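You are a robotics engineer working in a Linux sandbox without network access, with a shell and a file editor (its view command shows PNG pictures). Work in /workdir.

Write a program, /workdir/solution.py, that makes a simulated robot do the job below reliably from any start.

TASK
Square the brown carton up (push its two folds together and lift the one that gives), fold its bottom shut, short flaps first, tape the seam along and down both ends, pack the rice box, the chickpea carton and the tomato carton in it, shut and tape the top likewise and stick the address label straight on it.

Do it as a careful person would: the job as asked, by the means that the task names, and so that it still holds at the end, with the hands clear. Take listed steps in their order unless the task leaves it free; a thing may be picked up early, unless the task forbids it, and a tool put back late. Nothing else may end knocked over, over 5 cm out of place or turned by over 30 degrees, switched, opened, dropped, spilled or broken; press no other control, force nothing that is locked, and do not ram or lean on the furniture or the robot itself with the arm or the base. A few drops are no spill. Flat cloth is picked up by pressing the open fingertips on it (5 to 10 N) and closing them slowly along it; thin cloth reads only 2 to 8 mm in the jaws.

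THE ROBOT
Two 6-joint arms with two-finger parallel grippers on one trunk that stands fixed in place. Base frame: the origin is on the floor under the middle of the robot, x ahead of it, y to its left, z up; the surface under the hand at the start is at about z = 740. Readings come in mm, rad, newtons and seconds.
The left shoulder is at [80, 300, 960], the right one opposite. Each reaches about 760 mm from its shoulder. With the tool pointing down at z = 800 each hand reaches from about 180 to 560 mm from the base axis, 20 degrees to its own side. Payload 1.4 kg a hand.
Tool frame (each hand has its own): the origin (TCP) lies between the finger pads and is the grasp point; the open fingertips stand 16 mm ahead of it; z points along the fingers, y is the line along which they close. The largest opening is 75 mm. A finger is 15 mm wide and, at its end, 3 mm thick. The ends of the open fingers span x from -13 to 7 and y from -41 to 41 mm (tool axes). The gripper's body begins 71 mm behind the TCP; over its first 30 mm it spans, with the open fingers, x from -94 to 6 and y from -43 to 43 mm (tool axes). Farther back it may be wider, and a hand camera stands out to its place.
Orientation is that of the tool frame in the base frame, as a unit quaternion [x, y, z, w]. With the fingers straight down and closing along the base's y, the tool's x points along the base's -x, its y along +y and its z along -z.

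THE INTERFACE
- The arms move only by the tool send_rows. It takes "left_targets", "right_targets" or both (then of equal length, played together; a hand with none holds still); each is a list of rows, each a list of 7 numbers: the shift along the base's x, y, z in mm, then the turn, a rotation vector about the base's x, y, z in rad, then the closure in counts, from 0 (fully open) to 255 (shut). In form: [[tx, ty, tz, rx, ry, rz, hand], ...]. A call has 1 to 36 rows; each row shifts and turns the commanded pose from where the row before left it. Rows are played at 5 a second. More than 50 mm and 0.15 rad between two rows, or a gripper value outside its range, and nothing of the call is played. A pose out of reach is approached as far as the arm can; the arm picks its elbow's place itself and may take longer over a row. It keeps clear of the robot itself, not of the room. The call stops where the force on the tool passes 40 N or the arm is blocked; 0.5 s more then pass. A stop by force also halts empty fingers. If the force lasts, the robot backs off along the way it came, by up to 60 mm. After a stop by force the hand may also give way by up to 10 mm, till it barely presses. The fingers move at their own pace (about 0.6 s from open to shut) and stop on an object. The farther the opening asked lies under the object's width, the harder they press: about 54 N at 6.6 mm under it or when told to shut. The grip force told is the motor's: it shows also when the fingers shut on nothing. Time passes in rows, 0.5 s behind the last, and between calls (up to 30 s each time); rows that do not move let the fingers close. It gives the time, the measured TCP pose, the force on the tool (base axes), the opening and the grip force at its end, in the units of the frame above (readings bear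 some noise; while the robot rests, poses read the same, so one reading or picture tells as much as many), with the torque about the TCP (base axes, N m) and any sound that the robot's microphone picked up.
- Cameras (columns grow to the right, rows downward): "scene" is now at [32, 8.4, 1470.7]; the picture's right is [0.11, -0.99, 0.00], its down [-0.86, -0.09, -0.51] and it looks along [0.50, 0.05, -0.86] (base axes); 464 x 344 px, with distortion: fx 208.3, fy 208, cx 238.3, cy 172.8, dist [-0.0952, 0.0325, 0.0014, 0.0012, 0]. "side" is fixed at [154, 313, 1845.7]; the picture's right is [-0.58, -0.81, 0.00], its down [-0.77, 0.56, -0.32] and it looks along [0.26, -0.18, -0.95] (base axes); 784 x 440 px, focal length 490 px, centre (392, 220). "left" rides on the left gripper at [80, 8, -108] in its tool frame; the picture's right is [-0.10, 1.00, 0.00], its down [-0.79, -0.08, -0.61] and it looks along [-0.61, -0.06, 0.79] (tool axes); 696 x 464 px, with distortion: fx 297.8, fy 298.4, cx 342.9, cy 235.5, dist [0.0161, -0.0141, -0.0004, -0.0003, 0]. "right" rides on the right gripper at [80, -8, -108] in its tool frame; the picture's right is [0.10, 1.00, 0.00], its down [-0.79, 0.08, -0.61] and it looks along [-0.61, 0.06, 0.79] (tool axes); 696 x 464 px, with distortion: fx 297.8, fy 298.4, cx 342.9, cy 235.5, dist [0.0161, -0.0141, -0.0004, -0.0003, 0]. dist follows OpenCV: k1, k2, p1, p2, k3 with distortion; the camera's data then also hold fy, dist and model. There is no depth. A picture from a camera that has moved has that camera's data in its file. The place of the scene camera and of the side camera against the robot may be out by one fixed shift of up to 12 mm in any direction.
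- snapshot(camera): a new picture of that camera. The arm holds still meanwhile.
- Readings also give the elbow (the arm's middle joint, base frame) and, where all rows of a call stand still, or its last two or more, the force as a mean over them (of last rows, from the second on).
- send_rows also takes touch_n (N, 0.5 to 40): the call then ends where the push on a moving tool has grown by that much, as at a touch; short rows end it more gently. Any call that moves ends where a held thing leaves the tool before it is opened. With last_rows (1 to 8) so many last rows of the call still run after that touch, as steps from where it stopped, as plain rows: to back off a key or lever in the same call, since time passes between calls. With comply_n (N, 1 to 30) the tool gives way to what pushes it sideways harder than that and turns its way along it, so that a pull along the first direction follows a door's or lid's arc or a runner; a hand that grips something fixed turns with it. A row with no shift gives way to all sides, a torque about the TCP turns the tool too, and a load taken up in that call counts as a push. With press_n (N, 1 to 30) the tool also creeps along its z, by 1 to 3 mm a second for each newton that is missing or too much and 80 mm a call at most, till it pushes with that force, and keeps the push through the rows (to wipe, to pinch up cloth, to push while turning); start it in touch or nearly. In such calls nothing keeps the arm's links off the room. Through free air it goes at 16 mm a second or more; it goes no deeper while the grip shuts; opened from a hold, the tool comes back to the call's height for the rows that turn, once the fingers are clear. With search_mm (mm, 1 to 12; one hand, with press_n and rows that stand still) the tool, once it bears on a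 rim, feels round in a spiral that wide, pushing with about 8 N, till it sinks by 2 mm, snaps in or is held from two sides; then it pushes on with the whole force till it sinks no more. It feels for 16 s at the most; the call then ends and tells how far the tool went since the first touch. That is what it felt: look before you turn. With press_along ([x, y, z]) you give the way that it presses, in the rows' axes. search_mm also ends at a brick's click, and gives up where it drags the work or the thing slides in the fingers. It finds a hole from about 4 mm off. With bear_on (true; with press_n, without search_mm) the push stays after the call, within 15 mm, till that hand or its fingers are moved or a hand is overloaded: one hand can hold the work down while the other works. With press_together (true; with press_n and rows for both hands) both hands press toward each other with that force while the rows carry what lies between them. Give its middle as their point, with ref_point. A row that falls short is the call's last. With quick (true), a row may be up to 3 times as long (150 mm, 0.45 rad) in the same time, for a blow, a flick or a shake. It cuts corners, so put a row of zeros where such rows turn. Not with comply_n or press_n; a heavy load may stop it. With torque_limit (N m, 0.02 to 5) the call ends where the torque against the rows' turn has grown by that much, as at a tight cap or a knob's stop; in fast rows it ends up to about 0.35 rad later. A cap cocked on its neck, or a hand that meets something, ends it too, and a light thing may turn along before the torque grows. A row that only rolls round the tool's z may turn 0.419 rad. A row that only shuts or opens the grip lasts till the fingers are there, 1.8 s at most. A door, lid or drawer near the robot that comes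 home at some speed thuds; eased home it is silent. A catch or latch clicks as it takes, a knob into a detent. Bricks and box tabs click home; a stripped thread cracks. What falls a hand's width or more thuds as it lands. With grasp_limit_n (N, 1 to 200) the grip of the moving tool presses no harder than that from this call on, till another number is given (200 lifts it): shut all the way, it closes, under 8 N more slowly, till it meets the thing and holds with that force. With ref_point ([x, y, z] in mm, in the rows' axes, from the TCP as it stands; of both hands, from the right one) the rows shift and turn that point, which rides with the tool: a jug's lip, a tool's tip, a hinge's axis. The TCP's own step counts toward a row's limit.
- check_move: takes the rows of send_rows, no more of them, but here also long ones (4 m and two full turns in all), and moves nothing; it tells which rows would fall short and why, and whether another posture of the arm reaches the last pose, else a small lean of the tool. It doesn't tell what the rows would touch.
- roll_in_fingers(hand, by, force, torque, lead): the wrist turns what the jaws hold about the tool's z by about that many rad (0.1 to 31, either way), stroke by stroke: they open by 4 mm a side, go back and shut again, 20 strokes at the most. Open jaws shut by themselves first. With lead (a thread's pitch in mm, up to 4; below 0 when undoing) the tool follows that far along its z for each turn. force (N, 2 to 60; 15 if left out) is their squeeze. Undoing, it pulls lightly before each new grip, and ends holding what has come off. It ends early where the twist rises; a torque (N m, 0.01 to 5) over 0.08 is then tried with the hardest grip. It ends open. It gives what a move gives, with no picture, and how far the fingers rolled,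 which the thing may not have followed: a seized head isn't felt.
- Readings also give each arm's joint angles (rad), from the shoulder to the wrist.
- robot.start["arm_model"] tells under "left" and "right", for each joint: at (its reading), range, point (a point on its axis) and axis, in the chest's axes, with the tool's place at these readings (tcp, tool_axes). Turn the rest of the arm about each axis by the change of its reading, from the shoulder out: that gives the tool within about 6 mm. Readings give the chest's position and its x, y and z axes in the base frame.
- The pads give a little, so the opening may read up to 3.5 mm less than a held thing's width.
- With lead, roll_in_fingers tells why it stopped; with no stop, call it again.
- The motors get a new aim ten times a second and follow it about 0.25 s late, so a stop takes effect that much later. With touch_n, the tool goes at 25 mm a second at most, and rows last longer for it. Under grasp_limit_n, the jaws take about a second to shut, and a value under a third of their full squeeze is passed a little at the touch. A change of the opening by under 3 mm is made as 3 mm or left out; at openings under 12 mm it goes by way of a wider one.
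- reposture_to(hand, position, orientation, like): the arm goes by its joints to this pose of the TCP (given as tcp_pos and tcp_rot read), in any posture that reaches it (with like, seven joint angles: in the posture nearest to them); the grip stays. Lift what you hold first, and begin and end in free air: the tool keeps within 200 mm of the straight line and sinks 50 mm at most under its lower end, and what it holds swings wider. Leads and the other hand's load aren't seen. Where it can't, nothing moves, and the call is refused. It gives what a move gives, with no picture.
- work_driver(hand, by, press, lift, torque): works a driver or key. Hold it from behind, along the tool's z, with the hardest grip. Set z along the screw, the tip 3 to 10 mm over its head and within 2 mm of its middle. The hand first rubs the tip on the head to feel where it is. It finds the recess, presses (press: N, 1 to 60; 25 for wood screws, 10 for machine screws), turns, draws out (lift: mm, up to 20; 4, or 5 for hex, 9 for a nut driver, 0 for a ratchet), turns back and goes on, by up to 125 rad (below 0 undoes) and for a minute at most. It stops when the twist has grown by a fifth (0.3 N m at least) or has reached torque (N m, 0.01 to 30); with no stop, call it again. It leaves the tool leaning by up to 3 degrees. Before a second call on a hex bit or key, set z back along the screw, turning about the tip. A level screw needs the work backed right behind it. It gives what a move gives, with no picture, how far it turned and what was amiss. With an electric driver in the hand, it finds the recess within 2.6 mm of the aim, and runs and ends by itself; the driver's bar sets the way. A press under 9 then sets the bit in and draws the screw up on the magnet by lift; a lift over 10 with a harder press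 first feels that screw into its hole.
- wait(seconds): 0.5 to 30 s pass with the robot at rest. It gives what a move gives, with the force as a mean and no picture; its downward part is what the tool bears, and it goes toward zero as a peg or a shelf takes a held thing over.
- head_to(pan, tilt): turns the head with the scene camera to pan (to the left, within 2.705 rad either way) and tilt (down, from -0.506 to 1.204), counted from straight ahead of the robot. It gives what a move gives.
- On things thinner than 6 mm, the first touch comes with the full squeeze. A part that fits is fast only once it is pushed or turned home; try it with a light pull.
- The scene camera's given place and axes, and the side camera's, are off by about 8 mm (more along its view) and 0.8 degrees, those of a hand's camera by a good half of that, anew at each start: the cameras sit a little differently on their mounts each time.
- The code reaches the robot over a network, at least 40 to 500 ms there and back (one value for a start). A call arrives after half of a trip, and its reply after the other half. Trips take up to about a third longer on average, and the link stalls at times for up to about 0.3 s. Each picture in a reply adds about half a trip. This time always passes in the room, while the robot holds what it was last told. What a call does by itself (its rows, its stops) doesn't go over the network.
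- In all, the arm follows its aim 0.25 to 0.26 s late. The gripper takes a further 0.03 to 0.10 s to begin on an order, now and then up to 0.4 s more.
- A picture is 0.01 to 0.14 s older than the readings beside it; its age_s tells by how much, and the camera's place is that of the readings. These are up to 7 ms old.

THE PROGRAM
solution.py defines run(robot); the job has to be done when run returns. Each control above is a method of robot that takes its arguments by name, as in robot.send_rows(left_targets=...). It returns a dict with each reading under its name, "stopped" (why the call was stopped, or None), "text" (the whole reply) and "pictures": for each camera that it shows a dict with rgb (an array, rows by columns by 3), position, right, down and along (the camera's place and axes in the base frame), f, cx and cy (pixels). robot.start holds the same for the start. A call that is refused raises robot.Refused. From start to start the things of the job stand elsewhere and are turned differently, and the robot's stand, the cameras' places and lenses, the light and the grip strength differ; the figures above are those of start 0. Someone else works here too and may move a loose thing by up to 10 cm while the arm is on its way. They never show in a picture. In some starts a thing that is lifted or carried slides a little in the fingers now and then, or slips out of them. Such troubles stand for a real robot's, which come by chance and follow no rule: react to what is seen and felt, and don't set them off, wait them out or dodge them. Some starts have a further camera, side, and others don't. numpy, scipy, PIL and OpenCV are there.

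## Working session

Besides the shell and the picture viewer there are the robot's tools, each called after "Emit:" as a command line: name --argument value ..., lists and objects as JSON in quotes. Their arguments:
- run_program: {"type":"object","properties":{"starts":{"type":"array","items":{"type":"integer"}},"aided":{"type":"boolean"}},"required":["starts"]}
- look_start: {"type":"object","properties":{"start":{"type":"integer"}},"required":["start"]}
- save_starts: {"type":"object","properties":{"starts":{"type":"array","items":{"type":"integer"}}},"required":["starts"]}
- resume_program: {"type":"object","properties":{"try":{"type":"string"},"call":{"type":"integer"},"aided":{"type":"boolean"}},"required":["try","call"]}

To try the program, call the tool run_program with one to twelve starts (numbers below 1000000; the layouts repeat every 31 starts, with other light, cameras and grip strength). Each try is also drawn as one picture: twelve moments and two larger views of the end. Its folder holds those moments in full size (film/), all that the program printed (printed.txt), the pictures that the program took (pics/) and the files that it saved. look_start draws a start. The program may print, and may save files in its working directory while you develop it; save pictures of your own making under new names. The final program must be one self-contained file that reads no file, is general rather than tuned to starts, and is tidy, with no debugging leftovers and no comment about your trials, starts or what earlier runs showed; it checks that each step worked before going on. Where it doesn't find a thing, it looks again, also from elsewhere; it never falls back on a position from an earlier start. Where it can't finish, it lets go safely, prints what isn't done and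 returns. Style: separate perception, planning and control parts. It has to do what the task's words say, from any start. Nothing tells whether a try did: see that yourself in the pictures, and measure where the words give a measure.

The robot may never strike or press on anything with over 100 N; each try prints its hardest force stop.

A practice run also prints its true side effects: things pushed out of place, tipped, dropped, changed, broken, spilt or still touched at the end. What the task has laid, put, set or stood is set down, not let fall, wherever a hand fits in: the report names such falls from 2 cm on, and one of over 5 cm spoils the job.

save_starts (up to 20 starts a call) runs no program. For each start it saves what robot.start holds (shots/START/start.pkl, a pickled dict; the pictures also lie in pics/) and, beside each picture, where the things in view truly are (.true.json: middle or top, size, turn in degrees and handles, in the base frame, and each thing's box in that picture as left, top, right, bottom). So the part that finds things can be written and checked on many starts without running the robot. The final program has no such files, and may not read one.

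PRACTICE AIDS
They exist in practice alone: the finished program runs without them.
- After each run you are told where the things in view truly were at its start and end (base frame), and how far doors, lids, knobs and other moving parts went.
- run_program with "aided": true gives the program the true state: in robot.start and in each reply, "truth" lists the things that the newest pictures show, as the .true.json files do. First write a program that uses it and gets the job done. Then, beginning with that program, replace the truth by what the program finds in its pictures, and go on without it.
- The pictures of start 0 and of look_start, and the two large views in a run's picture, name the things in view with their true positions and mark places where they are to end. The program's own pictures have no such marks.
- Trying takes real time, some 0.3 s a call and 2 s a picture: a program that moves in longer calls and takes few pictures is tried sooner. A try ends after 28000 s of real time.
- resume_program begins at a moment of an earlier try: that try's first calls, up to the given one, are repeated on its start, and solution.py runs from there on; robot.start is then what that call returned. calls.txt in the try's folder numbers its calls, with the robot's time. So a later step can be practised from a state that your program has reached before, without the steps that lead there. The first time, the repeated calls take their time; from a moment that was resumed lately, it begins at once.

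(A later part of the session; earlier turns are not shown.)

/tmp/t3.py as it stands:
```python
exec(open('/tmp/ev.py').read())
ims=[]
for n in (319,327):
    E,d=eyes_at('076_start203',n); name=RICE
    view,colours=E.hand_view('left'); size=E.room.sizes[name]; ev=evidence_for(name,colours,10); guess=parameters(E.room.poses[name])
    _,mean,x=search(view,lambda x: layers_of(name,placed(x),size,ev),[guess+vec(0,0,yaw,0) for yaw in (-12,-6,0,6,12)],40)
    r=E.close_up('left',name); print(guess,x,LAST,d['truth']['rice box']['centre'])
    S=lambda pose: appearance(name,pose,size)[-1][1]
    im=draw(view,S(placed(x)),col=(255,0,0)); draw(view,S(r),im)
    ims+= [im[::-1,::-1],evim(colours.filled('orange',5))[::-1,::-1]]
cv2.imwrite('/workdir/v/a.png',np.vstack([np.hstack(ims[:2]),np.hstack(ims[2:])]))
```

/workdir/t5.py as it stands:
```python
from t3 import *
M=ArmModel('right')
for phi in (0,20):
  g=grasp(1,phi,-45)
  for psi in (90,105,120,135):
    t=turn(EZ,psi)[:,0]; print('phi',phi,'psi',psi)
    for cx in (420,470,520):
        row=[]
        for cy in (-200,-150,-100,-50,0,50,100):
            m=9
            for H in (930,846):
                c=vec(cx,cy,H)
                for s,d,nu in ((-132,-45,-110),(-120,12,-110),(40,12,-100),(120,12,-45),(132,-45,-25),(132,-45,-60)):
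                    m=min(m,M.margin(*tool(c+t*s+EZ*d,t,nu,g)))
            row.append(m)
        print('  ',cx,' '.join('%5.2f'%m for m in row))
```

```bash
cd /workdir; cat src/05_camera.py; cat dev.py
```

```text
# ---------------------------------------------------------------- perception: pictures and outlines

class View:
    """One picture, freed of its distortion, with its camera's place. error: how the camera truly sits on its mount."""

    def __init__(self, pic, zoom, error=np.zeros(6)):
        lens = np.array([[pic["f"], 0, pic["cx"]], [0, pic.get("fy", pic["f"]), pic["cy"]], [0, 0, 1.0]])
        self.size = tuple(int(n * zoom * 1.1) for n in pic["rgb"].shape[1::-1])
        self.focal, self.middle = pic["f"] * zoom, np.array(self.size) / 2
        ideal = np.array([[self.focal, 0, self.middle[0]], [0, self.focal, self.middle[1]], [0, 0, 1.0]])
        maps = cv2.initUndistortRectifyMap(lens, np.array(pic.get("dist", np.zeros(5)), float), None, ideal, self.size, cv2.CV_32FC1)
        self.rgb = cv2.remap(pic["rgb"].astype(np.float32), *maps, cv2.INTER_LINEAR, borderMode=cv2.BORDER_REPLICATE)
        self.inside = cv2.remap(np.ones(pic["rgb"].shape[:2], np.float32), *maps, cv2.INTER_LINEAR) > 0.99
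        self.told = np.array(pic["position"], float), Rot.from_matrix(
            np.column_stack([pic["right"], pic["down"], pic["along"]])).as_matrix()
        self.origin, self.axes = compose(self.told, pose_of(error))

    def project(self, points):
        """Pixels of base-frame points (any leading shape)."""
        c = (np.asarray(points, float) - self.origin) @ self.axes
        return c[..., :2] / np.maximum(c[..., 2:], 10.0) * self.focal + self.middle

    def pixels(self):
        return np.dstack(np.meshgrid(*map(np.arange, self.size)))

    def on_level(self, pixels, height):
        """Where the pixels' rays come to that height."""
        d = (np.asarray(pixels, float) - self.middle) / self.focal @ self.axes.T[:2] + self.axes[:, 2]
        return self.origin + d * (height - self.origin[2]) / d[..., 2:]

    def sample(self, image, points):
        return lookup(image, self.project(points))

    def shows(self, points):
        """Whether all these points lie well within the picture."""
        within = cv2.erode(self.inside.astype(np.float32), np.ones((7, 7)), borderValue=0)
        return self.sample(within, points[None]).min() > 0.5

    def mask(self, solids):
        """1 where these solids show; each is given by the points of its convex hull."""
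        mask = np.zeros(self.size[::-1], np.uint8)
        for solid in solids:
            cv2.fillConvexPoly(mask, cv2.convexHull(np.round(self.project(solid) * 8).astype(np.int32)), 1, shift=3)
        return mask

    def covered(self, spheres, margin):
        """Where these spheres may show."""
        mask, depths = np.zeros(self.size[::-1], np.uint8), (spheres[:, :3] - self.origin) @ self.axes[:, 2]
        for pixel, radius, depth in zip(self.project(spheres[:, :3]), spheres[:, 3] + margin, depths):
            if depth > 30:
                slant = np.hypot(1, np.linalg.norm(pixel - self.middle) / self.focal)
                cv2.circle(mask, tuple(int(x) for x in pixel), int(radius / depth * self.focal * min(slant, 1.5)), 1, -1)
        return mask > 0


def lookup(image, pixels):
    pixels = np.asarray(pixels, np.float32)
    return cv2.remap(image, pixels[..., 0], pixels[..., 1], cv2.INTER_LINEAR)


def grid(origin, row_step, column_step, rows, columns):
    r, c = np.mgrid[:rows, :columns]
    return np.asarray(origin, float) + r[..., None] * row_step + c[..., None] * column_step


def outline(view, solids):
    """Points along the outline of some solids, as weights of their corners, and the outward normals in the picture."""
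    pixels, ends = view.project(np.vstack(solids)), np.cumsum([0] + [len(solid) for solid in solids])
    weights, normals = [], []
    for first, last in zip(ends, ends[1:]):
        hull = first + cv2.convexHull(pixels[first:last].astype(np.float32), returnPoints=False)[:, 0]
        for i, j in zip(hull, np.roll(hull, -1)):
            d = pixels[j] - pixels[i]
            count = int(np.clip(np.linalg.norm(d) / 3, 1, 60))
            share = (np.arange(count) + 0.5) / count
            weights.append(np.zeros((count, len(pixels))))
            weights[-1][:, i], weights[-1][:, j] = 1 - share, share
            normals += [vec(d[1], -d[0]) / (np.linalg.norm(d) + 1e-9)] * count
    weights, normals = np.vstack(weights), np.array(normals)
    beside = view.project(weights @ np.vstack(solids)) + 1.8 * normals
    free = lookup(view.mask(solids).astype(np.float32), beside[None])[0] < 0.5
    return weights[free], normals[free]


def snap(view, evidence, shape, guess, leeway, reach):
    """Fits the outline of shape(parameters), a list of solids, to where the evidence drops, within reach pixels.
    leeway: how far each parameter may be off. Gives the parameters and the share of the visible outline that was found."""
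    guess, leeway, known = np.array(guess, float), np.array(leeway, float), (evidence != 0).astype(np.float32)
    x, found = guess.copy(), 0.0
    for span in (reach, (reach + 3) / 2, 3, 3):
        weights, normals = outline(view, shape(x))
        points = lambda p: view.project(weights @ np.vstack(shape(p)))
        at, offsets = points(x), np.arange(-span - 3, span + 3.1, 0.5)
        lines = at[:, None] + normals[:, None] * offsets[:, None]
        sums, seen = np.cumsum(lookup(evidence, lines), 1), np.cumsum(lookup(known, lines), 1)
        seen, offsets = seen[:, 10:-2] - seen[:, 2:-10] > 7.5, offsets[6:-6] + 0.25
        steps = (2 * sums[:, 6:-6] - sums[:, :-12] - sums[:, 12:]) / 12 * seen
        peak = np.argmax(steps * (1 - 0.3 * (offsets / span) ** 2), 1)
        height = steps[np.arange(len(at)), peak]
        near = np.maximum(steps - 0.7 * height[:, None], 0) * (np.abs(offsets - offsets[peak, None]) < 2.1)
        wanted, strength = near @ offsets / (near.sum(1) + 1e-9), np.clip(height * 4 - 0.6, 0, 1)
        slopes = np.column_stack([np.sum((points(x + step) - at) * normals, 1) * 100 for step in np.diag(leeway / 100)])
        trust = strength
        for scale in np.geomspace(span, max(span / 4, 1.2), 6):
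            move = np.linalg.solve(slopes.T * trust @ slopes + 2 * np.eye(len(x)), slopes.T * trust @ wanted - 2 * (x - guess) / leeway)
            trust = strength / (1 + ((wanted - slopes @ move) / scale) ** 2) ** 2
        visible = max(np.sum(seen[:, len(offsets) // 2]), len(at) / 3)
        x, found = x + move * leeway, np.sum(strength * (np.abs(wanted - slopes @ move) < 1.5)) / visible
    return x, found


def slide(view, layers, reach):
    """layers: pairs of evidence and solids, each hiding those before it. Finds the shift of up to reach pixels at which
    they cover most evidence; gives the sum of that, its mean over the pixels that bear any, and the shift on the table."""
    masks = [view.mask(solids) for _, solids in layers]
    u, v, width, height = cv2.boundingRect(np.bitwise_or.reduce(masks))
    if not width:
        return -np.inf, -1.0, np.zeros(2)
    hidden, total, known = np.zeros((height, width), np.float32), 0, 0
    for (evidence, _), mask in zip(layers[::-1], masks[::-1]):
        shown = mask[v:v + height, u:u + width] * (1 - hidden)
        hidden += shown
        around = np.pad(evidence, reach)[v:v + height + 2 * reach, u:u + width + 2 * reach]
        total = total + cv2.matchTemplate(around, shown, cv2.TM_CCORR)
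        known = known + cv2.matchTemplate((around != 0).astype(np.float32), shown, cv2.TM_CCORR)
    _, score, _, at = cv2.minMaxLoc(total)
    middle = np.vstack(layers[-1][1]).mean(0)
    shift = view.on_level(view.project(middle) + at - reach, middle[2]) - middle
    return score, score / max(known[at[::-1]], hidden.sum() / 2), shift[:2]


def search(view, look, guesses, reach):
    """Slides look(parameters), a list of layers, from each guess; the first two parameters are a place on the table.
    Gives the best sum of evidence, its mean and the parameters."""
    found = []
    for guess in guesses:
        x = np.array(guess, float)
        for span in (reach, 6):
            score, mean, shift = slide(view, look(x), span)
            x[:2] += shift
        found.append((score, mean, x))
    return max(found, key=lambda result: result[0])


def disc(centre, radius, axes=np.eye(3), length=0.0):
    """The corners of a round plate or cylinder about the third axis."""
    rim = [(radius * np.cos(a), radius * np.sin(a), z) for a in np.arange(16) * np.pi / 8 for z in {-length / 2, length / 2}]
    return centre + np.array(rim) @ axes.T


class Colours:
    """Evidence for each colour in a view: from -1 (another colour) to 1, and 0 where nothing can be told."""

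    def __init__(self, view, hidden, grey):
        """grey: how the grey table shows to this camera."""
        r, g, b = np.moveaxis(view.rgb / grey, -1, 0)
        total = r + b + 0.08
        red, yellow = (r - g) / total, (g - b) / total
        warm = red + yellow
        tests = {"card": [(warm - 0.14) / 0.14],
                 "grey": [(0.14 - warm) / 0.1],
                 "red": [(red - 0.26) / 0.12, (red - 2 * yellow) / 0.15],
                 "orange": [(warm - 0.4 + 0.5 * np.maximum(r - 1.25, 0)) / 0.08, (2 * yellow - red) / 0.1, (1.5 * red - yellow) / 0.08],
                 "yellow": [(yellow - 0.13) / 0.08, (yellow - 1.6 * red - 0.02) / 0.06],
                 "white": [(b - 1.15) / 0.35],
                 "dark": [(0.72 - r) / 0.25]}
        self.known = view.inside & ~hidden
        self.tests = tests

    def __getitem__(self, colour):
        return (np.clip(np.min(self.tests[colour], 0) + 1e-6, -1, 1) * self.known).astype(np.float32)

    def filled(self, colour, gaps, rim=0):
        """The same with print of up to so many pixels filled in, and the white within rim pixels of the colour counted in."""
        image = np.where(self.known, self[colour], -1)
        image = np.maximum(image, np.minimum(cv2.dilate(image, np.ones((2 * rim + 1,) * 2)), self["white"]))
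        return (cv2.morphologyEx(image, cv2.MORPH_CLOSE, np.ones((gaps | 1,) * 2)) * self.known).astype(np.float32)


# ---- development hooks
import pickle, os, sys
np.set_printoptions(precision=1, suppress=True, linewidth=200)
DEV = dict(n=0, truth={}, last_truth={}, log=[])
_LOG = None
_print = print
def print(*a, **k):
    global _LOG
    if _LOG is None: _LOG = open('log.txt', 'w')
    _print(*a, **k, file=_LOG, flush=True)
def _trace(s, part):
    DEV['n'] += 1
    o = s.read
    extra = [l for l in o['text'].split('\n') if not l.startswith(('stops so far', 'clock', 'left_', 'right_', 'chest', 'head pan')) and 'joints allow' not in l]
    out = '%3d t%5.1f' % (DEV['n'], o['clock'])
    for h in part:
        p, R = s.pose(h)
        out += ' | %s %s e%s r%s F%s o%.1f' % (h[0], np.round(s.aim[h][0]).astype(int), p - s.aim[h][0], np.round(np.degrees(rotvec(R @ s.aim[h][1].T))).astype(int), np.round(s.force(h)).astype(int), s.opening(h))
    print(out.replace('  ', ' ').replace('[ ', '['), _short(' ; '.join(extra))[:300])
    DEV['log'].append((DEV['n'], {k: v for k, v in o.items() if k not in ('pictures', 'text')}, dict(s.aim), dict(s.closure)))
    if not DRY: pickle.dump(DEV['log'], open('reads.pkl', 'wb'))
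def _seen(s, camera, reply):
    DEV['n'] += 1
    for t in reply.get('truth', []) or []:
        DEV['truth'][t['name']] = t
    DEV['last_truth'] = {t['name']: t for t in reply.get('truth', []) or []}
    pic = reply['pictures'][camera]
    if DRY: return
    cv2.imwrite('p%03d_%s.jpg' % (DEV['n'], camera), pic['rgb'][:, :, ::-1] if camera in ('scene', 'side') else pic['rgb'][::-1, ::-1, ::-1], [1, 92])
    pickle.dump(dict(pic=pic, truth=DEV['last_truth'], tag=DEV.pop('tag', {}), room=room_state(s.room), held=dict(s.held), read={k: v for k, v in s.read.items() if k not in ('pictures', 'text', 'arm_model')}), open('p%03d_%s.pkl' % (DEV['n'], camera), 'wb'))
    print('%3d picture %s' % (DEV['n'], camera))
Hands.trace = _trace
Hands.seen = _seen
def _tilt(s, part):
    if DEV.get('tilts') and not DRY and abs(part[-1][1][2, 1]) > 0.02:
        s.picture('scene'); T = DEV['last_truth']; out = []
        for w in ('front', 'back'):
            a, b = (T.get('brown carton %s %s flap' % (w, e)) for e in ('top', 'bottom'))
            if a and b: d = np.array(b['pivot']) - a['pivot']; out.append(round(np.degrees(np.arctan2(d[2], -d[0]))))
        print('     tilt', out, 'h', round(part[-1][0][2] - TABLE), 'turn', round(np.degrees(np.arcsin(part[-1][1][2, 1]))), angles(T))
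Hands.tilt = _tilt
def _short(t):
    import re
    t = re.sub(r'stopped in row (\d+) \((\w)\w+ hand\): the force on the tool changed by as much.*?tool got', r'TOUCH\1\2', t)
    t = t.replace(' (the readings are from after the stop); the commanded pose is now the measured one', '').replace('the force on the tool passed its limit at', 'FORCE')
    return t.replace(' hand out of reach, approached as far as the arm can', ' OUT').replace(' (1 is at the shoulder)', '')
DRY = 'dry' in os.getcwd()
if DRY: Strip.correct = lambda *a: 0; Hands.span = lambda s: 250; Job.arrived = lambda *a: None; Hands.bear = lambda s, h, p, f: s.go(h, p); Hands.heard = lambda s: 'rip'; Squaring.span = lambda *a: 0
LOCAL = {'': ('centre', (0, 0, -86.75)), ' back wall': ('centre', (0, 0, 86.75)), ' left wall': ('centre', (121.75, 0, 0)), ' right wall': ('centre', (-121.75, 0, 0))}
for _e, _k in ((' top flap', -1), (' bottom flap', 1)):
    LOCAL.update({' front' + _e: ('pivot', (0, 50.5 * _k, -86.75)), ' back' + _e: ('pivot', (0, 50.5 * _k, 86.75)), ' left' + _e: ('pivot', (121.75, 47 * _k, 0)), ' right' + _e: ('pivot', (-121.75, 47 * _k, 0))})
def true_carton(T, c):
    """the carton c moved to where the truth has it; and the worst misfit"""
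    pairs = []
    for n, (key, loc) in LOCAL.items():
        t = T.get('brown carton' + n)
        if t is None: continue
        loc = np.array(loc, float)
        if c.flat:
            k = (loc[2] + 86.75) / 173.5; loc = vec(np.clip(loc[0], -120, 120) - 170 * k, loc[1], 0)
        pairs.append((loc, np.array(t[key])))
        if 'front' in n or 'back' in n:
            if 'flap' in n: a = np.array(t['axis']); a = a * np.sign(a @ c.left); pairs += [(loc + EX * k, np.array(t[key]) + a * k) for k in (-120, 120)]
    if len(pairs) < 2: return None, 0
    A = np.array([turn(EX, c.tip) @ a for a, b in pairs]); B = np.array([b for a, b in pairs])
    a, b = A - A.mean(0), B - B.mean(0)
    psi = np.degrees(np.arctan2(np.sum(a[:, 0] * b[:, 1] - a[:, 1] * b[:, 0]), np.sum(a[:, :2] * b[:, :2])))
    R = turn(EZ, psi); new = c.but(xy=B.mean(0) - R @ A.mean(0), psi=psi)
    return new, np.abs(new.centre + A @ R.T - B).max()
def angles(T):
    return ' '.join('%s=%d' % (''.join(w[0] for w in n.split()[2:]), t['now']) for n, t in sorted(T.items()) if 'now' in t)
EDGES = np.array([(545,368,235),(552,356,228),(528,469,284),(583,406,332),(570,358,288),(659,227,276),(680,339,320),(583,266,280),(649,341,324),(689,317,300),(538,325,228),(592,394,268),(608,245,296),(734,218,378),(542,345,276),(584,454,284),(577,229,228),(618,220,270),(504,272,288),(570,258,272),(658,221,268),(635,267,268),(674,339,336),(639,257,304),(606,314,270),(520,308,240),(564,332,232),(571,268,276),(669,275,328),(620,358,328),(629,171,284)])
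TNAME = {GUN: 'red tape gun', FEEDER: 'address label'}
def _count(s): DEV['n'] += 1
def _told(s, name, x, *a):
    t = DEV['last_truth'].get(TNAME.get(name, name)); err = ''
    if t: err = 'ERR %s %d' % (vec(x[0], x[1], x[3]) - t['centre'], wrap(x[2] - t['yaw'], 180 if name in ITEMS else 360))
    print('   saw', name[:4], np.round(x[:3]).astype(int), [round(float(v), 2) for v in a if np.isscalar(v)], err)
def _told_carton(s, c, x, score, mean, found):
    DEV['fits'] = DEV.get('fits', []) + [(c, x, score, mean, found)]
def _report(s, kind, result):
    T = DEV['last_truth']; fits = DEV.pop('fits', []); c = fits[result][0] if kind == 'C' and result is not None else max(fits, key=lambda f: f[2])[0]
    new, miss = true_carton(T, c) if T else (None, 0)
    print('   %s=%s tip %d' % (kind, result, c.tip), c.centre[:2], '%.1f' % c.psi, 'skew %d' % c.skew if c.skew else '', c.long if max(c.long) else '', ' '.join('(%d %.2f %.2f)' % f[2:] for f in fits),
          'ERR %s %.1f miss %d' % ((c.centre - new.centre)[:2], c.psi - new.psi, miss) if new else '', angles(T))
    return result
_find_carton, _carton_moved = Eyes.find_carton, Eyes.carton_moved
Eyes.find_carton = lambda s, *a: _report(s, 'C', _find_carton(s, *a))
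Eyes.carton_moved = lambda s: _report(s, 'moved', _carton_moved(s))
def _told_roller(s, carton, place, contrast):
    T = DEV['last_truth']; tr = true_roller(s.hands, carton, T) if T else None; new = true_carton(T, carton)[0] if T else None
    print('     ROLLER seen', carton.offsets(place), round(float(contrast), 2), 'true', tr, 'carton off', new and carton.offsets(new.centre)[:2], new and round(new.psi - carton.psi, 1))
def _peek(s):
    s.scene(); T = DEV['last_truth']
    if T:
        new, miss = true_carton(T, s.room.carton)
        print('   peek', new and s.room.carton.offsets(new.centre)[:2], new and round(new.psi - s.room.carton.psi, 1), 'tilt', T.get('brown carton', {}).get('tilt'), angles(T))
Eyes.count, Eyes.told, Eyes.told_carton, Eyes.told_roller, Eyes.peek = _count, _told, _told_carton, _told_roller, _peek
class DryEyes:
    def __init__(s, H, room): s.H, s.room, s.mounts, s.labelled = H, room, {}, False
    def check_hand(s, hand): pass
    def survey(s):
        T = {t['name']: t for t in s.H.robot.start['truth']}; room = s.room
        for n in list(ITEMS) + [GUN, FEEDER]: t = T[TNAME.get(n, n)]; room.poses[n] = np.array(t['centre']), turn(EZ, t['yaw'])
        room.carton = true_carton(T, Carton((0, 0), 90, flat=True))[0]
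        room.edge = float(min(EDGES, key=lambda e: np.linalg.norm(room.poses[FEEDER][0][:2] - e[:2]))[2])
        print('   edge', room.edge)
    def find(s, n): pass
    def on_table(s, n): return True
    def close_up(s, hand, n):
        s.H.robot.width = 0 if n == FEEDER else 2 * s.room.parts(n)[0].half[1] - 1
        return s.room.poses[n]
    def share(s, hand, colour, solid): return 0.2
    def find_carton(s, *states):
        if states: s.room.carton = states[0]
        return 0
    def carton_moved(s): return False
    def find_roller(s, *a): return None
    def taped_share(s): return 1.0
    def find_label(s):
        was, s.labelled = s.labelled, True
        return 1 if was else None
    def peek(s): pass
def true_roller(H, c, T):
    g = compose(H.pose('right'), inverse(TAPING_GRASP)); t = T.get('red tape gun')
    if not t or 'handles' not in t: return None
    d = unit(np.array(t['handles'][0]) - t['centre']); d0 = unit(g[1] @ vec(-93.2, -17.6, 0)); Rt = Rot.from_rotvec(np.cross(d0, d)).as_matrix() @ g[1]
    return (true_carton(T, c)[0] or c).offsets(np.array(t['centre']) + Rt @ ROLLER)
def roller(strip, plan):
    if not DRY: print('     roller', plan.roller(strip.hands.pose('right')), 'off', plan.offset)
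if DRY: Eyes = DryEyes
def room_state(room):
    return dict(vars(room), carton=room.carton and {k: getattr(room.carton, k) for k in ('centre', 'psi', 'tip', 'flat', 'shut', 'short', 'long', 'skew')})
def load_room(room, st):
    vars(room).update(st); c = st['carton'] and dict(st['carton'])
    if c: c['tip'] = int(c['tip'])
    room.carton = c and Carton(c.pop('centre'), **c)
    return room
def mark(J, k, label=''):
    st = dict(k=k, hands={k: v for k, v in vars(J.hands).items() if k not in ('robot', 'room', 'read')}, room=room_state(J.room), holding=J.holding, gun_home=J.gun_home, packing=J.packing,
              workplace=J.workplace and (J.workplace.flat.centre, J.workplace.keep_clear, J.workplace.flat.psi), truth=DEV['truth'], eyes={k: v for k, v in vars(J.eyes).items() if k not in ('H', 'hands', 'room')})
    pickle.dump(st, open('state%03d.pkl' % DEV['n'], 'wb')); print('=== MARK', DEV['n'], 'step', k, label, 't', round(J.hands.read['clock']))
def resume(robot, run, call):
    import glob
    J = Job(robot); d = glob.glob('/workdir/runs/%s*' % run)[0]; st = pickle.load(open(d + '/state%03d.pkl' % call, 'rb'))
    vars(J.hands).update(st['hands']); load_room(J.room, st['room']); J.holding, J.gun_home, DEV['truth'] = st['holding'], st['gun_home'], st['truth']; vars(J.eyes).update(st['eyes']); J.packing = st['packing']
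    if st['workplace']: J.workplace = Workplace.__new__(Workplace); J.workplace.flat = Carton(st['workplace'][0], st['workplace'][2], flat=True); J.workplace.keep_clear = st['workplace'][1]; f = J.workplace.flat; m = f.centre + f.left * Squaring.OUTSIDE; J.workplace.side = Carton(m, f.psi, skew=18); J.workplace.standing = f.but(flat=False, tip=90, xy=(min(m[0], max(435, J.room.edge + 92)), m[1]))
    DEV['log'] = [x for x in pickle.load(open(d + '/reads.pkl', 'rb')) if x[0] <= call]; DEV['n'] = call
    return J, st['k']
def steps(J, first=0, last=99, tries=3):
    for k, (name, step) in list(enumerate(J.steps() + [('gun back', J.return_gun)]))[first:last + 1]:
        mark(J, k, name); J.persist(step, tries)
    mark(J, k + 1, 'end')
def run(robot):
    import traceback
    try: exp(robot)
    except BaseException: print('!!! ' + traceback.format_exc()[-700:])
```

```bash
cd /workdir; cat src/00_base.py | sed -n 1,133p; cat ev.py; cat crop.py; cat ov.sh; ls runs | tail -20
```

```text
import contextlib
import copy
import itertools

import cv2
import numpy as np
from scipy.sparse.csgraph import dijkstra
from scipy.spatial.transform import Rotation as Rot

HANDS = ("left", "right")
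SIDE = {"left": 1.0, "right": -1.0}
EX, EY, EZ = np.eye(3)
TABLE = 740.0
TIP = np.array([1.0, 0.0, 16.0])  # the fingertips in the tool frame


class Failure(Exception):
    """A step that could not be finished."""


class Dropped(Failure):
    """What a hand held has left it."""


def vec(*a):
    return np.array(a, float)


def unit(v):
    v = np.asarray(v, float)
    return v / np.linalg.norm(v)


def turn(axis, deg):
    """Rotation matrix about an axis."""
    return Rot.from_rotvec(unit(axis) * np.radians(deg)).as_matrix()


def frame(z, y):
    """Tool orientation with the fingers along z, closing as nearly as can be along y."""
    z = unit(z)
    y = unit(np.asarray(y, float) - z * np.dot(y, z))
    return np.column_stack([np.cross(y, z), y, z])


def frame_zx(z, x):
    """Tool orientation with the fingers along z and the camera's side towards x."""
    return frame(z, np.cross(z, x))


def rotvec(R):
    return Rot.from_matrix(R).as_rotvec()


def pose_of(x):
    """A pose from a shift in mm and a rotation vector in degrees."""
    return np.asarray(x[:3], float), Rot.from_rotvec(np.radians(x[3:6])).as_matrix()


def wrap(deg, period=360.0):
    return (deg + period / 2) % period - period / 2


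class ArmModel:
    """Closed-form kinematics of one arm, elbow up."""
    RANGE = np.array([[-2.583, 2.583], [-1.536, 2.059], [0.035, 3.054],
                      [-1.536, 1.536], [0.035, 3.107], [-2.059, 2.059]])
    UPPER, FORE, BEND = 264.0, float(np.hypot(245.0, 60.0)), float(np.arctan2(60.0, 245.0))
    SPRING = np.array([330.0, 330.0, 330.0, 13.5, 13.3, 9.5])  # N m per rad

    def __init__(self, hand):
        self.base = vec(60.0, 300.0 * SIDE[hand], 960.0)

    def solve(self, p, R):
        """Joint angles, and the least distance to a joint's end (rad; below 0: out of reach)."""
        x, z = R[:, 0], R[:, 2]
        wrist = p - 166.3 * z - 44.0 * x
        d = wrist - self.base
        q1 = np.arctan2(d[1], d[0])
        r, t = vec(np.cos(q1), np.sin(q1), 0), vec(-np.sin(q1), np.cos(q1), 0)
        pitch = np.arctan2(z @ r, z[2]) % (2 * np.pi)
        a = np.sin(pitch) * r + np.cos(pitch) * EZ
        q5 = np.pi / 2 + np.arcsin(np.clip(z @ t, -1, 1))
        x0 = np.cos(pitch) * r - np.sin(pitch) * EZ
        q6 = np.arctan2(-x0 @ R[:, 1], x0 @ x)
        j4 = wrist - 74.0 * a
        shoulder = self.base + 20.0 * r
        e = j4 - shoulder
        dist = np.linalg.norm(e)
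        c = (dist ** 2 - self.UPPER ** 2 - self.FORE ** 2) / (2 * self.UPPER * self.FORE)
        bend = np.arccos(np.clip(c, -1, 1))
        q2 = np.arctan2(e @ r, e[2]) - np.arctan2(self.FORE * np.sin(bend), self.UPPER + self.FORE * np.cos(bend))
        q3 = bend + self.BEND
        q = vec(q1, q2, q3, pitch - q2 - q3, q5, q6)
        margin = min(np.min(q - self.RANGE[:, 0]), np.min(self.RANGE[:, 1] - q),
                     (self.UPPER + self.FORE - 3 - dist) / 100.0)
        return q, margin

    def margin(self, p, R):
        return self.solve(p, R)[1]

    def links(self, q):
        """Tool position and orientation, elbow, fourth joint and wrist at joint angles (any leading shape)."""
        q = np.moveaxis(np.asarray(q, float), -1, 0)[..., None]
        r, t = np.cos(q[0]) * EX + np.sin(q[0]) * EY, np.cos(q[0]) * EY - np.sin(q[0]) * EX
        along = lambda angle: np.sin(angle) * r + np.cos(angle) * EZ
        elbow = self.base + 20 * r + self.UPPER * along(q[1])
        j4 = elbow + self.FORE * along(q[1] + q[2] - self.BEND)
        a, b = along(q[1] + q[2] + q[3]), along(q[1] + q[2] + q[3] + np.pi / 2)
        wrist = j4 + 74 * a
        z, c = np.sin(q[4]) * a - np.cos(q[4]) * t, np.cos(q[4]) * a + np.sin(q[4]) * t
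        x, y = np.cos(q[5]) * b + np.sin(q[5]) * c, np.cos(q[5]) * c - np.sin(q[5]) * b
        return wrist + 166.3 * z + 44 * x, np.stack([x, y, z], -1), elbow, j4, wrist

    def place(self, q):
        """The tool pose at these joint angles."""
        return self.links(q)[:2]

    def joints(self, pose):
        return np.clip(self.solve(*pose[:2])[0], self.RANGE[:, 0], self.RANGE[:, 1])

    def pushing(self, p, R, loads):
        """The pose to command so that the soft arm, at (p, R), exerts forces at points of the tool frame."""
        if not loads:
            return p, R
        q = self.solve(p, R)[0]
        ps, Rs = self.place(q + np.vstack([np.zeros(6), np.eye(6) * 1e-5]))
        torque = np.zeros(6)
        for force, local in loads:
            points = ps + Rs @ np.asarray(local, float)
            torque += (points[1:] - points[0]) @ force / 1e-2
        p1, R1 = self.place(q + torque / self.SPRING)
        return p + p1 - ps[0], R1 @ Rs[0].T @ R
import sys; sys.path.insert(0,'/workdir')
exec(open('/workdir/lib.py').read())
import pickle,builtins
class FH(Hands):
    def __init__(s,d,room):
        s.read=d['read']; s.room=room; s.held=d['held']; s.d=d
        class R: head_to=lambda *a,**k:None
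        s.robot=R()
    def picture(s,cam): return s.d['pic']
def load_room(st):
    room=Room(); vars(room).update(st); room.poses=dict(room.poses); c=st['carton'] and dict(st['carton'])
    room.carton=c and Carton(c.pop('centre'),**c); return room
Eyes.count=lambda s:None
LAST={}
Eyes.told=lambda s,name,x,*a: LAST.update(x=np.array(x),a=[float(v) for v in a if np.isscalar(v)])
Eyes.told_carton=lambda s,*a: LAST.setdefault('fits',[]).append(a)
Eyes.told_roller=lambda s,*a:None
def eyes_at(run,n):
    d=pic(run,n); room=load_room(d['room']); E=Eyes(FH(d,room),room)
    sts=sorted(glob.glob(rundir(run)+'/state*.pkl')); st=pickle.load(open(sts[1],'rb'))
    vars(E).update(st['eyes']); E.pan=0.0
    return E,d
def draw(view,solids,im=None,col=(0,255,0),z=1):
    if im is None: im=cv2.resize(np.clip(view.rgb[...,::-1],0,255).astype(np.uint8),None,fx=z,fy=z,interpolation=cv2.INTER_CUBIC)
    for s in solids: cv2.polylines(im,[cv2.convexHull(np.round((view.project(s)+0.5)*z-0.5).astype(np.int32))],True,col,1)
    return im
def evim(e,z=1): return cv2.resize(cv2.cvtColor((e*127+128).clip(0,255).astype(np.uint8),cv2.COLOR_GRAY2BGR),None,fx=z,fy=z,interpolation=cv2.INTER_NEAREST)
import cv2,numpy as np,glob,sys
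# crop.py x0 y0 x1 y1 zoom cols run:n ...
x0,y0,x1,y1=map(int,sys.argv[1:5]); z=float(sys.argv[5]); cols=int(sys.argv[6]); ims=[]
for a in sys.argv[7:]:
    r,n=a.split(':'); im=cv2.imread(glob.glob(f'/workdir/runs/{r}*/p{int(n):03d}_*.jpg')[0])[y0:y1,x0:x1]
    im=cv2.resize(im,None,fx=z,fy=z,interpolation=cv2.INTER_CUBIC); cv2.putText(im,a[-7:],(3,14),0,0.5,(255,255,255)); ims.append(im)
while len(ims)%cols: ims.append(ims[0]*0)
cv2.imwrite('/workdir/v/a.png',np.vstack([np.hstack(ims[k:k+cols]) for k in range(0,len(ims),cols)]))
#!/bin/bash
# overview of a run's log: ov.sh 056_start95 [from-step [to-step]]
d=$(ls -d /workdir/runs/$1* | head -1)
awk -v a=${2:-0} -v b=${3:-99} '/^=== MARK/{k=$5} k>=a&&k<=b' $d/log.txt | grep -v -E "picture|^ *[0-9]+ t *[0-9]|roller|^  File|^    [a-z~^]*[ ~^]*$" | sed -E 's/ +/ /g; s/=== MARK/\n#/; s/(bbf|fbf|lbf|rbf|btf|ftf|ltf|rtf)=-?[0-2]\b ?//g; s/bw=[0-9]+ ?//; s/ carton tip/C/; s/ tilt 0//; s/ plan / /' | tr '\n' '|' | sed 's/||#/\n#/g' | cut -c1-${4:-700}; echo
068_start148
069_start124
069_start126
069_start133
069_start148
070_start133
071_start148
072_start148
073_start148
074_start148
075_start157
075_start160
076_start200
076_start201
076_start202
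076_start203
076_start204
076_start205
076_start206
076_start207
```

```bash
cd /workdir; cp -r src src_v7; cat /tmp/t5.py; for r in 076_start20{0,1,2,3,4,5,6,7}; do echo $r; ./ov.sh $r 5 5 1500; done
```

```text
exec(open('/tmp/ev.py').read())
import re
ch={}
oc=Plan.choose
def choose(s,c,f):
    r=oc(s,c,f); ch['c']=r; return r
Plan.choose=choose
for run in sorted(glob.glob('/workdir/runs/0[67]*')):
    r=os.path.basename(run)
    if r<'068': continue
    L=open(run+'/log.txt').read()
    for m in re.finditer(r'plan Folding ([\d.]+)\n[^\n]*\n(\d+) picture scene\n   moved=False[^\n]*ERR \[([^\]]*)\][^\n]*\n(?:[^\n]*\n){4}   peek ([^\n]*)',L):
        try: d=pic(r,int(m[2]))
        except: continue
        room=load_room(d['room']); c=room.carton; away=-1 if c.long[0]<50 else 1
        P=Folding(room,away); key={(90,-1):'fbf',(90,1):'bbf',(270,-1):'btf',(270,1):'ftf'}[c.tip,away]
        R=P.arc[0][1]
        print(r[4:],c.tip,away,c.centre[:2].round(),ch['c'],'z',np.round([R[:,2]@c.left*100,R[:,2]@c.ahead*100,R[2,2]*100]),'err',m[3].split()[0],'|',m[4].split('tilt')[0],re.findall(r'\w[bt]f=[3-9]\d',m[4])[:4])
076_start200

076_start201

076_start202
|# 99 step 5 fold the long bottom flaps t 226| Carrying 1.0| moved=False tip 90 [437.4 -2.3] 80.1 (8373 0.90 0.97) (8373 0.90 0.97) ERR [ 4.7 -0.6] -1.8 miss 2 lbf=111 lw=87 rbf=111 rw=87| spans [242 242 242 242 241 241]| C=0 tip 90 [ 459.1 -109.9] 97.5 (7792 0.89 0.88) ERR [ 6.1 -0.5] 0.1 miss 2 lbf=105 lw=87 rbf=106 rw=87| Bending 1.0| moved=False tip 90 [ 458.4 -109.1] 97.3 (7855 0.88 0.88) (7855 0.88 0.88) ERR [ 5.6 -0.1] 0.0 miss 2 lbf=105 lw=87 rbf=106| peek [2.5 6.7] -0.7 tilt 90 lbf=98 lw=87 rbf=100 rw=87| peek [ 1. 15.1] 0.3 tilt 90 btf=4 fbf=74 lbf=97 lw=88 rbf=100 rw=88| C=0 tip 90 [ 481. -103.7] 97.5 (40.0, 0.0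) (7280 0.88 0.91) (7121 0.85 0.67) ERR [ 6.6 -1.3] -1.1 miss 2 fbf=38 rbf=100 rw=87| Folding 0.99| moved=False tip 90 [ 481. -102.] 97.5 (40.0, 0.0) (4457 0.87 0.89) (4457 0.87 0.89) ERR [6.5 2. ] -0.7 miss 2 fbf=38 lbf=97 lw=87 rbf=100 rw=87| peek [ 0.9 -1.4] -0.8 tilt 90 fbf=90 lbf=97 lw=87 rbf=100 rw=87| C=0 tip 90 [ 490.1 -101.9] 95.0 (50.0, 0.0) (7056 0.88 0.92) ERR [ 5.7 -0.5] -0.9 miss 1 rbf=100 rw=87| Bending 0.42| moved=False tip 90 [ 489.9 -101.7] 94.7 (50.0, 0.0) (7145 0.89 0.90) (7145 0.89 0.90) ERR [6.1 1.1] -1.0 miss 2 fbf=51 lbf=96 lw=87 rbf=100| peek [2.6 3. ] -1.1 tilt 90 fbf=51 lbf=96 lw=87 rbf=100 rw=87| peek [2.4 0.5] -0.9 tilt 90 bbf=75 fbf=51 lbf=96 lw=88 rbf=100 rw=88| C=0 tip 90 [496.1 -99.5] 94.2 (50.0, 40.0) (6111 0.88 0.94) (5491 0.70 0.73) ERR [4.9 1.4] 0.1 miss 2 rbf=100 rw=87| Carrying 1.0| moved=False tip 90 [496.1 -99.5] 94.1

076_start203
|# 133 step 5 fold the long bottom flaps t 228| Carrying 1.0| moved=False tip 90 [436.8 8. ] 85.9 (8702 0.89 0.90) (8702 0.89 0.90) ERR [2.5 2.5] 0.2 miss 2 lbf=102 lw=87 rbf=102 rw=87| spans [242 242 241 241 240 240]| C=0 tip 90 [ 456. -106.1] 97.3 (8482 0.88 0.79) ERR [3.7 1.3] 1.1 miss 2 lbf=92 lw=87 rbf=94 rw=87| Bending 1.0| moved=False tip 90 [ 455.6 -104.3] 96.8 (8519 0.88 0.75) (8519 0.88 0.75) ERR [3.3 3.1] 0.5 miss 2 lbf=92 lw=87 rbf=94 rw=87| peek [-2.6 -2.5] -2.3 tilt 90 lbf=92 lw=87 rbf=94 rw=87| peek [-1.5 1.1] -1.8 tilt 90 fbf=72 lbf=92 lw=87 rbf=94 rw=87| C=0 tip 90 [ 460.5 -104.3] 94.9 (40.0, 0.0) (8297 0.87 0.72) (8177 0.85 0.69) ERR [4. 1.8] -0.9 miss 1 fbf=35 rbf=94 rw=87| Folding 0.99| moved=False tip 90 [ 460.8 -103.3] 94.9 (40.0, 0.0) (5461 0.90 0.84) (5461 0.90 0.84) ERR [4.3 4.7] -0.5 miss 2 fbf=35 lbf=92 lw=87 rbf=94 rw=87| peek [-3.6 0.6] -1.1 tilt 90 fbf=90 lbf=92 lw=87 rbf=93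 rw=87| C=0 tip 90 [ 470.4 -103.5] 92.2 (50.0, 0.0) (8093 0.87 0.93) ERR [4.4 1.9] -0.8 miss 1 fbf=49 rbf=93 rw=87| Bending 0.99| moved=False tip 90 [ 470.1 -103.4] 92.1 (50.0, 0.0) (8217 0.88 0.93) (8217 0.88 0.93) ERR [4.2 3.8] -0.5 miss 2 fbf=49 lbf=92 lw=87 rbf=93 rw=87| peek [-2.5 -3.5] -0.3 tilt 90 fbf=49 lbf=92 lw=87 rbf=93 rw=87| peek [-3.1 -7.4] -1.7 tilt 90 bbf=75 fbf=49 lbf=92 lw=88 rbf=93 rw=88| C=0 tip 90 [ 468.8 -103.4] 90.8 (50.0, 40.0) (7086 0.87 0.89) (6219 0.66 0.71) ERR [4.9 1.8] -0.4 miss 2 fbf=49 rbf=93 rw=87| Folding 0.73| moved=False tip 90 [ 468.8 -103.

076_start204
|# 119 step 5 fold the long bottom flaps t 236| Carrying 1.0| moved=False tip 90 [382.1 30. ] 85.0 (6487 0.80 0.80) (6487 0.80 0.80) ERR [ 1.8 -1.5] -0.7 miss 2 lbf=104 lw=87 rbf=104| spans [244 244 242 241 239 239]| C=0 tip 90 [ 455.8 -112.4] 96.5 (5587 0.81 0.67) ERR [ 0.9 -1.7] 0.1 miss 3 lbf=102 lw=87 rbf=103| Bending 1.0| moved=False tip 90 [ 455.3 -112.3] 96.7 (5587 0.80 0.66) (5587 0.80 0.66) ERR [ 0.4 -1.6] 0.3 miss 3 lbf=102 lw=87 rbf=103| peek [1.2 2.7] -0.9 tilt 90 lbf=96 lw=87 rbf=96| peek [0.1 8.8] -0.4 tilt 90 btf=4 fbf=74 lbf=93 lw=88 rbf=94| C=0 tip 90 [ 466.2 -107.5] 94.7 (40.0, 0.0) (5341 0.78 0.64) (5249 0.76 0.71) ERR [-0.7 0.7] -1.6 miss 0 rbf=94| Folding 0.99| moved=False tip 90 [ 467.5 -102.6] 94.7 (40.0, 0.0) (3473 0.84 0.88) (3473 0.84 0.88) ERR [1.2 6.9] -1.8 miss 2 fbf=37 lbf=93 lw=87 rbf=94| peek [-2.7 3.9] 0.4 tilt 90 fbf=90 lbf=93 lw=88 rbf=94| C=0 tip 90 [ 473.9 -105. ] 94.4 (50.0, 0.0) (5244 0.77 0.78) ERR [-1.4 2.6] 0.2 miss 0 rbf=94| Bending 0.99| moved=False tip 90 [ 473.5 -105.8] 94.2 (50.0, 0.0) (5330 0.79 0.71) (5330 0.79 0.71) ERR [-1.3 2.7] -0.1 miss 2 fbf=50 lbf=93 lw=87 rbf=94| peek [-3.1 0. ] -0.5 tilt 90 fbf=50 lbf=93 lw=87 rbf=94| peek [-3.1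 -4.8] -1.4 tilt 90 bbf=75 fbf=50 lbf=93 lw=88 rbf=94| C=0 tip 90 [ 470.8 -106.6] 93.8 (50.0, 40.0) (4687 0.80 0.86) (4088 0.60 0.66) ERR [1.5 3. ] 0.9 miss 0 rbf=94| Folding 0.73| moved=False tip 90 [ 470.3 -108.5] 92.7 (50.0, 40.0) (4777 0.81 0.76) (4777 0.81 0.76) ERR [1.6 2. ] -0.1 miss 1 bb

076_start205
|# 110 step 5 fold the long bottom flaps t 215| Carrying 1.0| moved=False tip 90 [423.2 2.2] 78.1 (6589 0.87 0.92) (6589 0.87 0.92) ERR [ 3.2 -3.8] -1.5 miss 3 lbf=106 lw=87 rbf=106 rw=87| spans [243 243 240 240 239 238]| C=0 tip 90 [ 453.7 -110.5] 96.7 (6084 0.86 0.84) ERR [ 4.2 -1.5] 0.1 miss 3 lbf=100 lw=87 rbf=100 rw=87| Bending 1.0| moved=False tip 90 [ 453.1 -110.4] 96.7 (6055 0.85 0.76) (6055 0.85 0.76) ERR [ 3.7 -1.8] 0.2 miss 2 lbf=100 lw=87 rbf=100 rw=87| peek [2.1 8.5] -1.0 tilt 90 lbf=94 lw=87 rbf=93 rw=87| peek [ 1.6 16. ] -0.1 tilt 90 btf=4 fbf=73 lbf=94 lw=87 rbf=92 rw=87| C=0 tip 90 [ 473.7 -104.5] 97.0 (40.0, 0.0) (5537 0.80 0.77) (5447 0.79 0.69) ERR [ 2.4 -0.6] -0.6 miss 1 rbf=92 rw=87| Folding 0.99| moved=False tip 90 [ 475.4 -103.3] 96.5 (40.0, 0.0) (3499 0.84 0.80) (3499 0.84 0.80) ERR [4.8 1.6] -0.8 miss 2 fbf=36 lbf=94 lw=87 rbf=92 rw=87| peek [-0.4 4.7] -1.4 tilt 90 fbf=90 lbf=94 lw=87 rbf=92 rw=87| C=0 tip 90 [ 484.6 -103.5] 94.3 (50.0, 0.0) (5481 0.81 0.80) ERR [ 1.1 -0.5] -0.4 miss 1 rbf=92 rw=87| Bending 0.99| moved=False tip 90 [ 484.4 -103.4] 94.2 (50.0, 0.0) (5573 0.83 0.80) (5573 0.83 0.80) ERR [2.1 0.1] -0.7 miss 2 fbf=50 lbf=94 lw=87 rbf=92| peek [2.8 3.2] -1.2 tilt 90 fbf=50 lbf=94 lw=87 rbf=92 rw=87| peek [ 2.5 -1.4] -1.1 tilt 90 bbf=76 fbf=50 lbf=94 lw=87 rbf=92 rw=87| C=0 tip 90 [ 489.7 -103. ] 91.4 (50.0, 40.0) (4842 0.82 0.91) (4327 0.65 0.69) ERR [ 4.9 -1.3] -1.7 miss 1 rbf=92 rw=87| Folding 0.33| moved=False tip 90 [ 488.9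 -102.5] 91

076_start206

076_start207
|# 109 step 5 fold the long bottom flaps t 216| Carrying 1.0| moved=False tip 90 [436.2 16.4] 72.0 (7288 0.82 0.95) (7288 0.82 0.95) ERR [3.2 1.4] -0.7 miss 2 lbf=103 lw=87 rbf=104 rw=87| spans [245 243 240 239 238 238]| C=0 tip 90 [ 464.1 -107.8] 95.7 (6491 0.81 0.88) ERR [6.2 1.8] 0.4 miss 3 lbf=96 lw=87 rbf=96 rw=87| Bending 1.0| moved=False tip 90 [ 463.6 -107. ] 95.6 (6430 0.79 0.83) (6430 0.79 0.83) ERR [5.7 3. ] 0.4 miss 2 lbf=96 lw=87 rbf=96 rw=87| peek [ 1.8 10.8] -0.1 tilt 90 lbf=95 lw=88 rbf=91 rw=88| peek [-1.1 27.5] 1.4 tilt 90 btf=5 fbf=76 lbf=95 lw=88 rbf=91 rw=88| C=0 tip 90 [493.4 -99.1] 95.6 (40.0, 0.0) (5626 0.74 0.84) (5511 0.72 0.64) ERR [5.4 3.1] -1.5 miss 0 rw=87| Folding 0.99| moved=False tip 90 [493.2 -97. ] 96.2 (40.0, 0.0) (3688 0.77 1.00) (3688 0.77 1.00) ERR [5.8 6.5] -0.9 miss 2 fbf=39 lbf=95 lw=87 rbf=91 rw=87| peek [-4.7 3. ] -0.5 tilt 90 fbf=90 lbf=95 lw=88 rbf=92 rw=88| C=0 tip 90 [505.7 -97.6] 94.2 (50.0, 0.0) (5577 0.75 0.94) ERR [3.6 4.2] 0.3 miss 0 rw=88| Bending 0.79| moved=False tip 90 [505.5 -97.5] 93.9 (50.0, 0.0) (5682 0.76 0.93) (5682 0.76 0.93) ERR [3.7 5. ] 0.2 miss 1 fbf=50 lbf=95 lw=88 rbf=91| peek [-3.8 4. ] -0.8 tilt 92 fbf=50 lbf=95 lw=87 rbf=91 rw=87| peek [-3.3 0.5] -0.9 tilt 90 bbf=74 fbf=50 lbf=95 lw=88 rbf=91 rw=88| C=0 tip 90 [513.3 -96.3] 93.8 (50.0, 40.0) (4904 0.75 0.91) (4246 0.57 0.74) ERR [4.6 3.9] 0.4 miss 1 rw=87| Carrying 1.0| moved=False tip 90 [513. -96.4] 93.7 (50.0, 40.0) (5099 0.78 0.89) (5099 0.78 0.89) E
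```

```bash
cd /workdir; for r in 076_start202 076_start207 076_start203; do echo $r; awk '/MARK.*step 6/{f=1} f' runs/$r/log.txt | grep -v picture | awk '/plan Taping/{n++} n>=1' | grep -E "\| l |peek|!!!|NO RIP|C=" | head -14 | cut -c1-210; done
```

```text
076_start202
076_start207
204 t431.3 | l [455 -46 1018] e[-2. -0.3 4.6] r[0 0 0] F[1 -1 1] o74.2 
205 t434.4 | l [445 -34 925] e[22.4 -14.8 14.6] r[-5 -6 -1] F[0 -2 5] o74.5 
206 t435.8 | l [439 -24 913] e[16.3 -12.1  9.3] r[-4 -4 -1] F[2 -2 9] o74.9 
207 t437.2 | l [438 -24 894] e[25.9 -13.5 20.7] r[-4 -7 -2] F[0 3 20] o75.2 
   NO RIP
218 t458.0 | l [464 -37 914] e[3.9 -1.6 4. ] r[0 -1 0] F[1 1 9] o74.9 | r [480 -306 1084] e[-3.  -4.2 -20.6] r[-1 5 -1] F[0 0 -5] o22.0 
219 t459.5 | l [464 -37 959] e[1.7 -2.7 -2.3] r[0 0 0] F[-2 1 0] o74.2 
220 t464.7 | l [230 520 990] e[0.7 1.3 0. ] r[0 -1 0] F[0 0 0] o74.2 
!!! Failure('the tape does not run')
   C=0 tip 90 [447.8 -78.9] 88.7  (50.0, 50.0) (5465 0.77 0.72) ERR [15.3  1.2] -0.7 miss 1 rbf=90
!!! Failure('no way found for taping')
245 t516.8 | l [448 95 901] e[-2.6 1.7 0.3] r[0 0 0] F[0 0 1] o0.0 
248 t522.3 | l [447 65 901] e[0.9 -2.  0.3] r[0 0 -1] F[-1 0 0] o0.0 | r [440 -223 901] e[-1.1 0.9 -0.6] r[0 0 0] F[2 -1 0] o0.0 
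249 t524.4 | l [451 52 896] e[0. 0. 0.] r[0 0 0] F[-2 6 1] o0.0 | r [443 -212 896] e[0. 0. 0.] r[0 0 0] F[0 -6 1] o0.0 
076_start203
207 t376.1 | l [443 -44 1018] e[0.5 -1.1 -1.7] r[0 0 0] F[-2 2 -1] o74.5 
208 t378.9 | l [433 -32 925] e[9.4 -14.2 19. ] r[-5 -2 -1] F[-2 0 10] o73.9 
209 t380.0 | l [427 -23 913] e[15.4 -22.3 27.3] r[-8 -4 -2] F[0 2 19] o73.9 
210 t381.0 | l [427 -23 913] e[15.4 -22.4 27.3] r[-8 -4 -2] F[-1 0 19] o73.9 
   peek [-2.2 -1.1] -1.0 tilt 90 bbf=90 btf=1 bw=92 fbf=90 ftf=0 lbf=92 ltf=2 lw=87 rbf=93
224 t403.7 | l [443 -45 999] e[0.2 1.1 1.6] r[0 0 0] F[-1 0 -2] o74.5 
225 t408.6 | l [230 520 990] e[1.3 -0.5 -0.6] r[1 0 0] F[1 1 1] o74.5 
239 t433.9 | l [568 -27 1100] e[-4.7 0.2 -3.2] r[0 0 0] F[-2 2 -1] o0.0 
240 t435.9 | l [502 -133 975] e[-0.8 0.2 3.1] r[-1 0 0] F[2 -1 0] o0.0 
241 t439.3 | l [463 -94 882] e[37.7 -36.4 52.7] r[-9 -13 -2] F[-1 1 20] o0.0 
246 t445.6 | l [461 -79 877] e[41.7 -48.4 56.3] r[-12 -14 -4] F[-2 0 21] o0.0 | r [442 210 948] e[0.  1.4 -11. ] r[1 1 0] F[2 6 -7] o21.9 
   peek [-2.3  0.4] -0.9 tilt 90 bbf=90 btf=2 bw=92 fbf=90 ftf=0 lbf=92 ltf=2 lw=87 rbf=93 rw=87
   peek [-2.3  0.3] -0.9 tilt 90 bbf=90 btf=2 bw=92 fbf=90 ftf=0 lbf=92 ltf=2 lw=87 rbf=93
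252 t451.2 | l [463 -94 882] e[38.4 -36.5 52.5] r[-9 -13 -2] F[-2 2 22] o0.0 | r [441 216 936] e[0.7 -0.2 -10. ] r[2 1 0] F[-2 -4 -3] o21.9 
```

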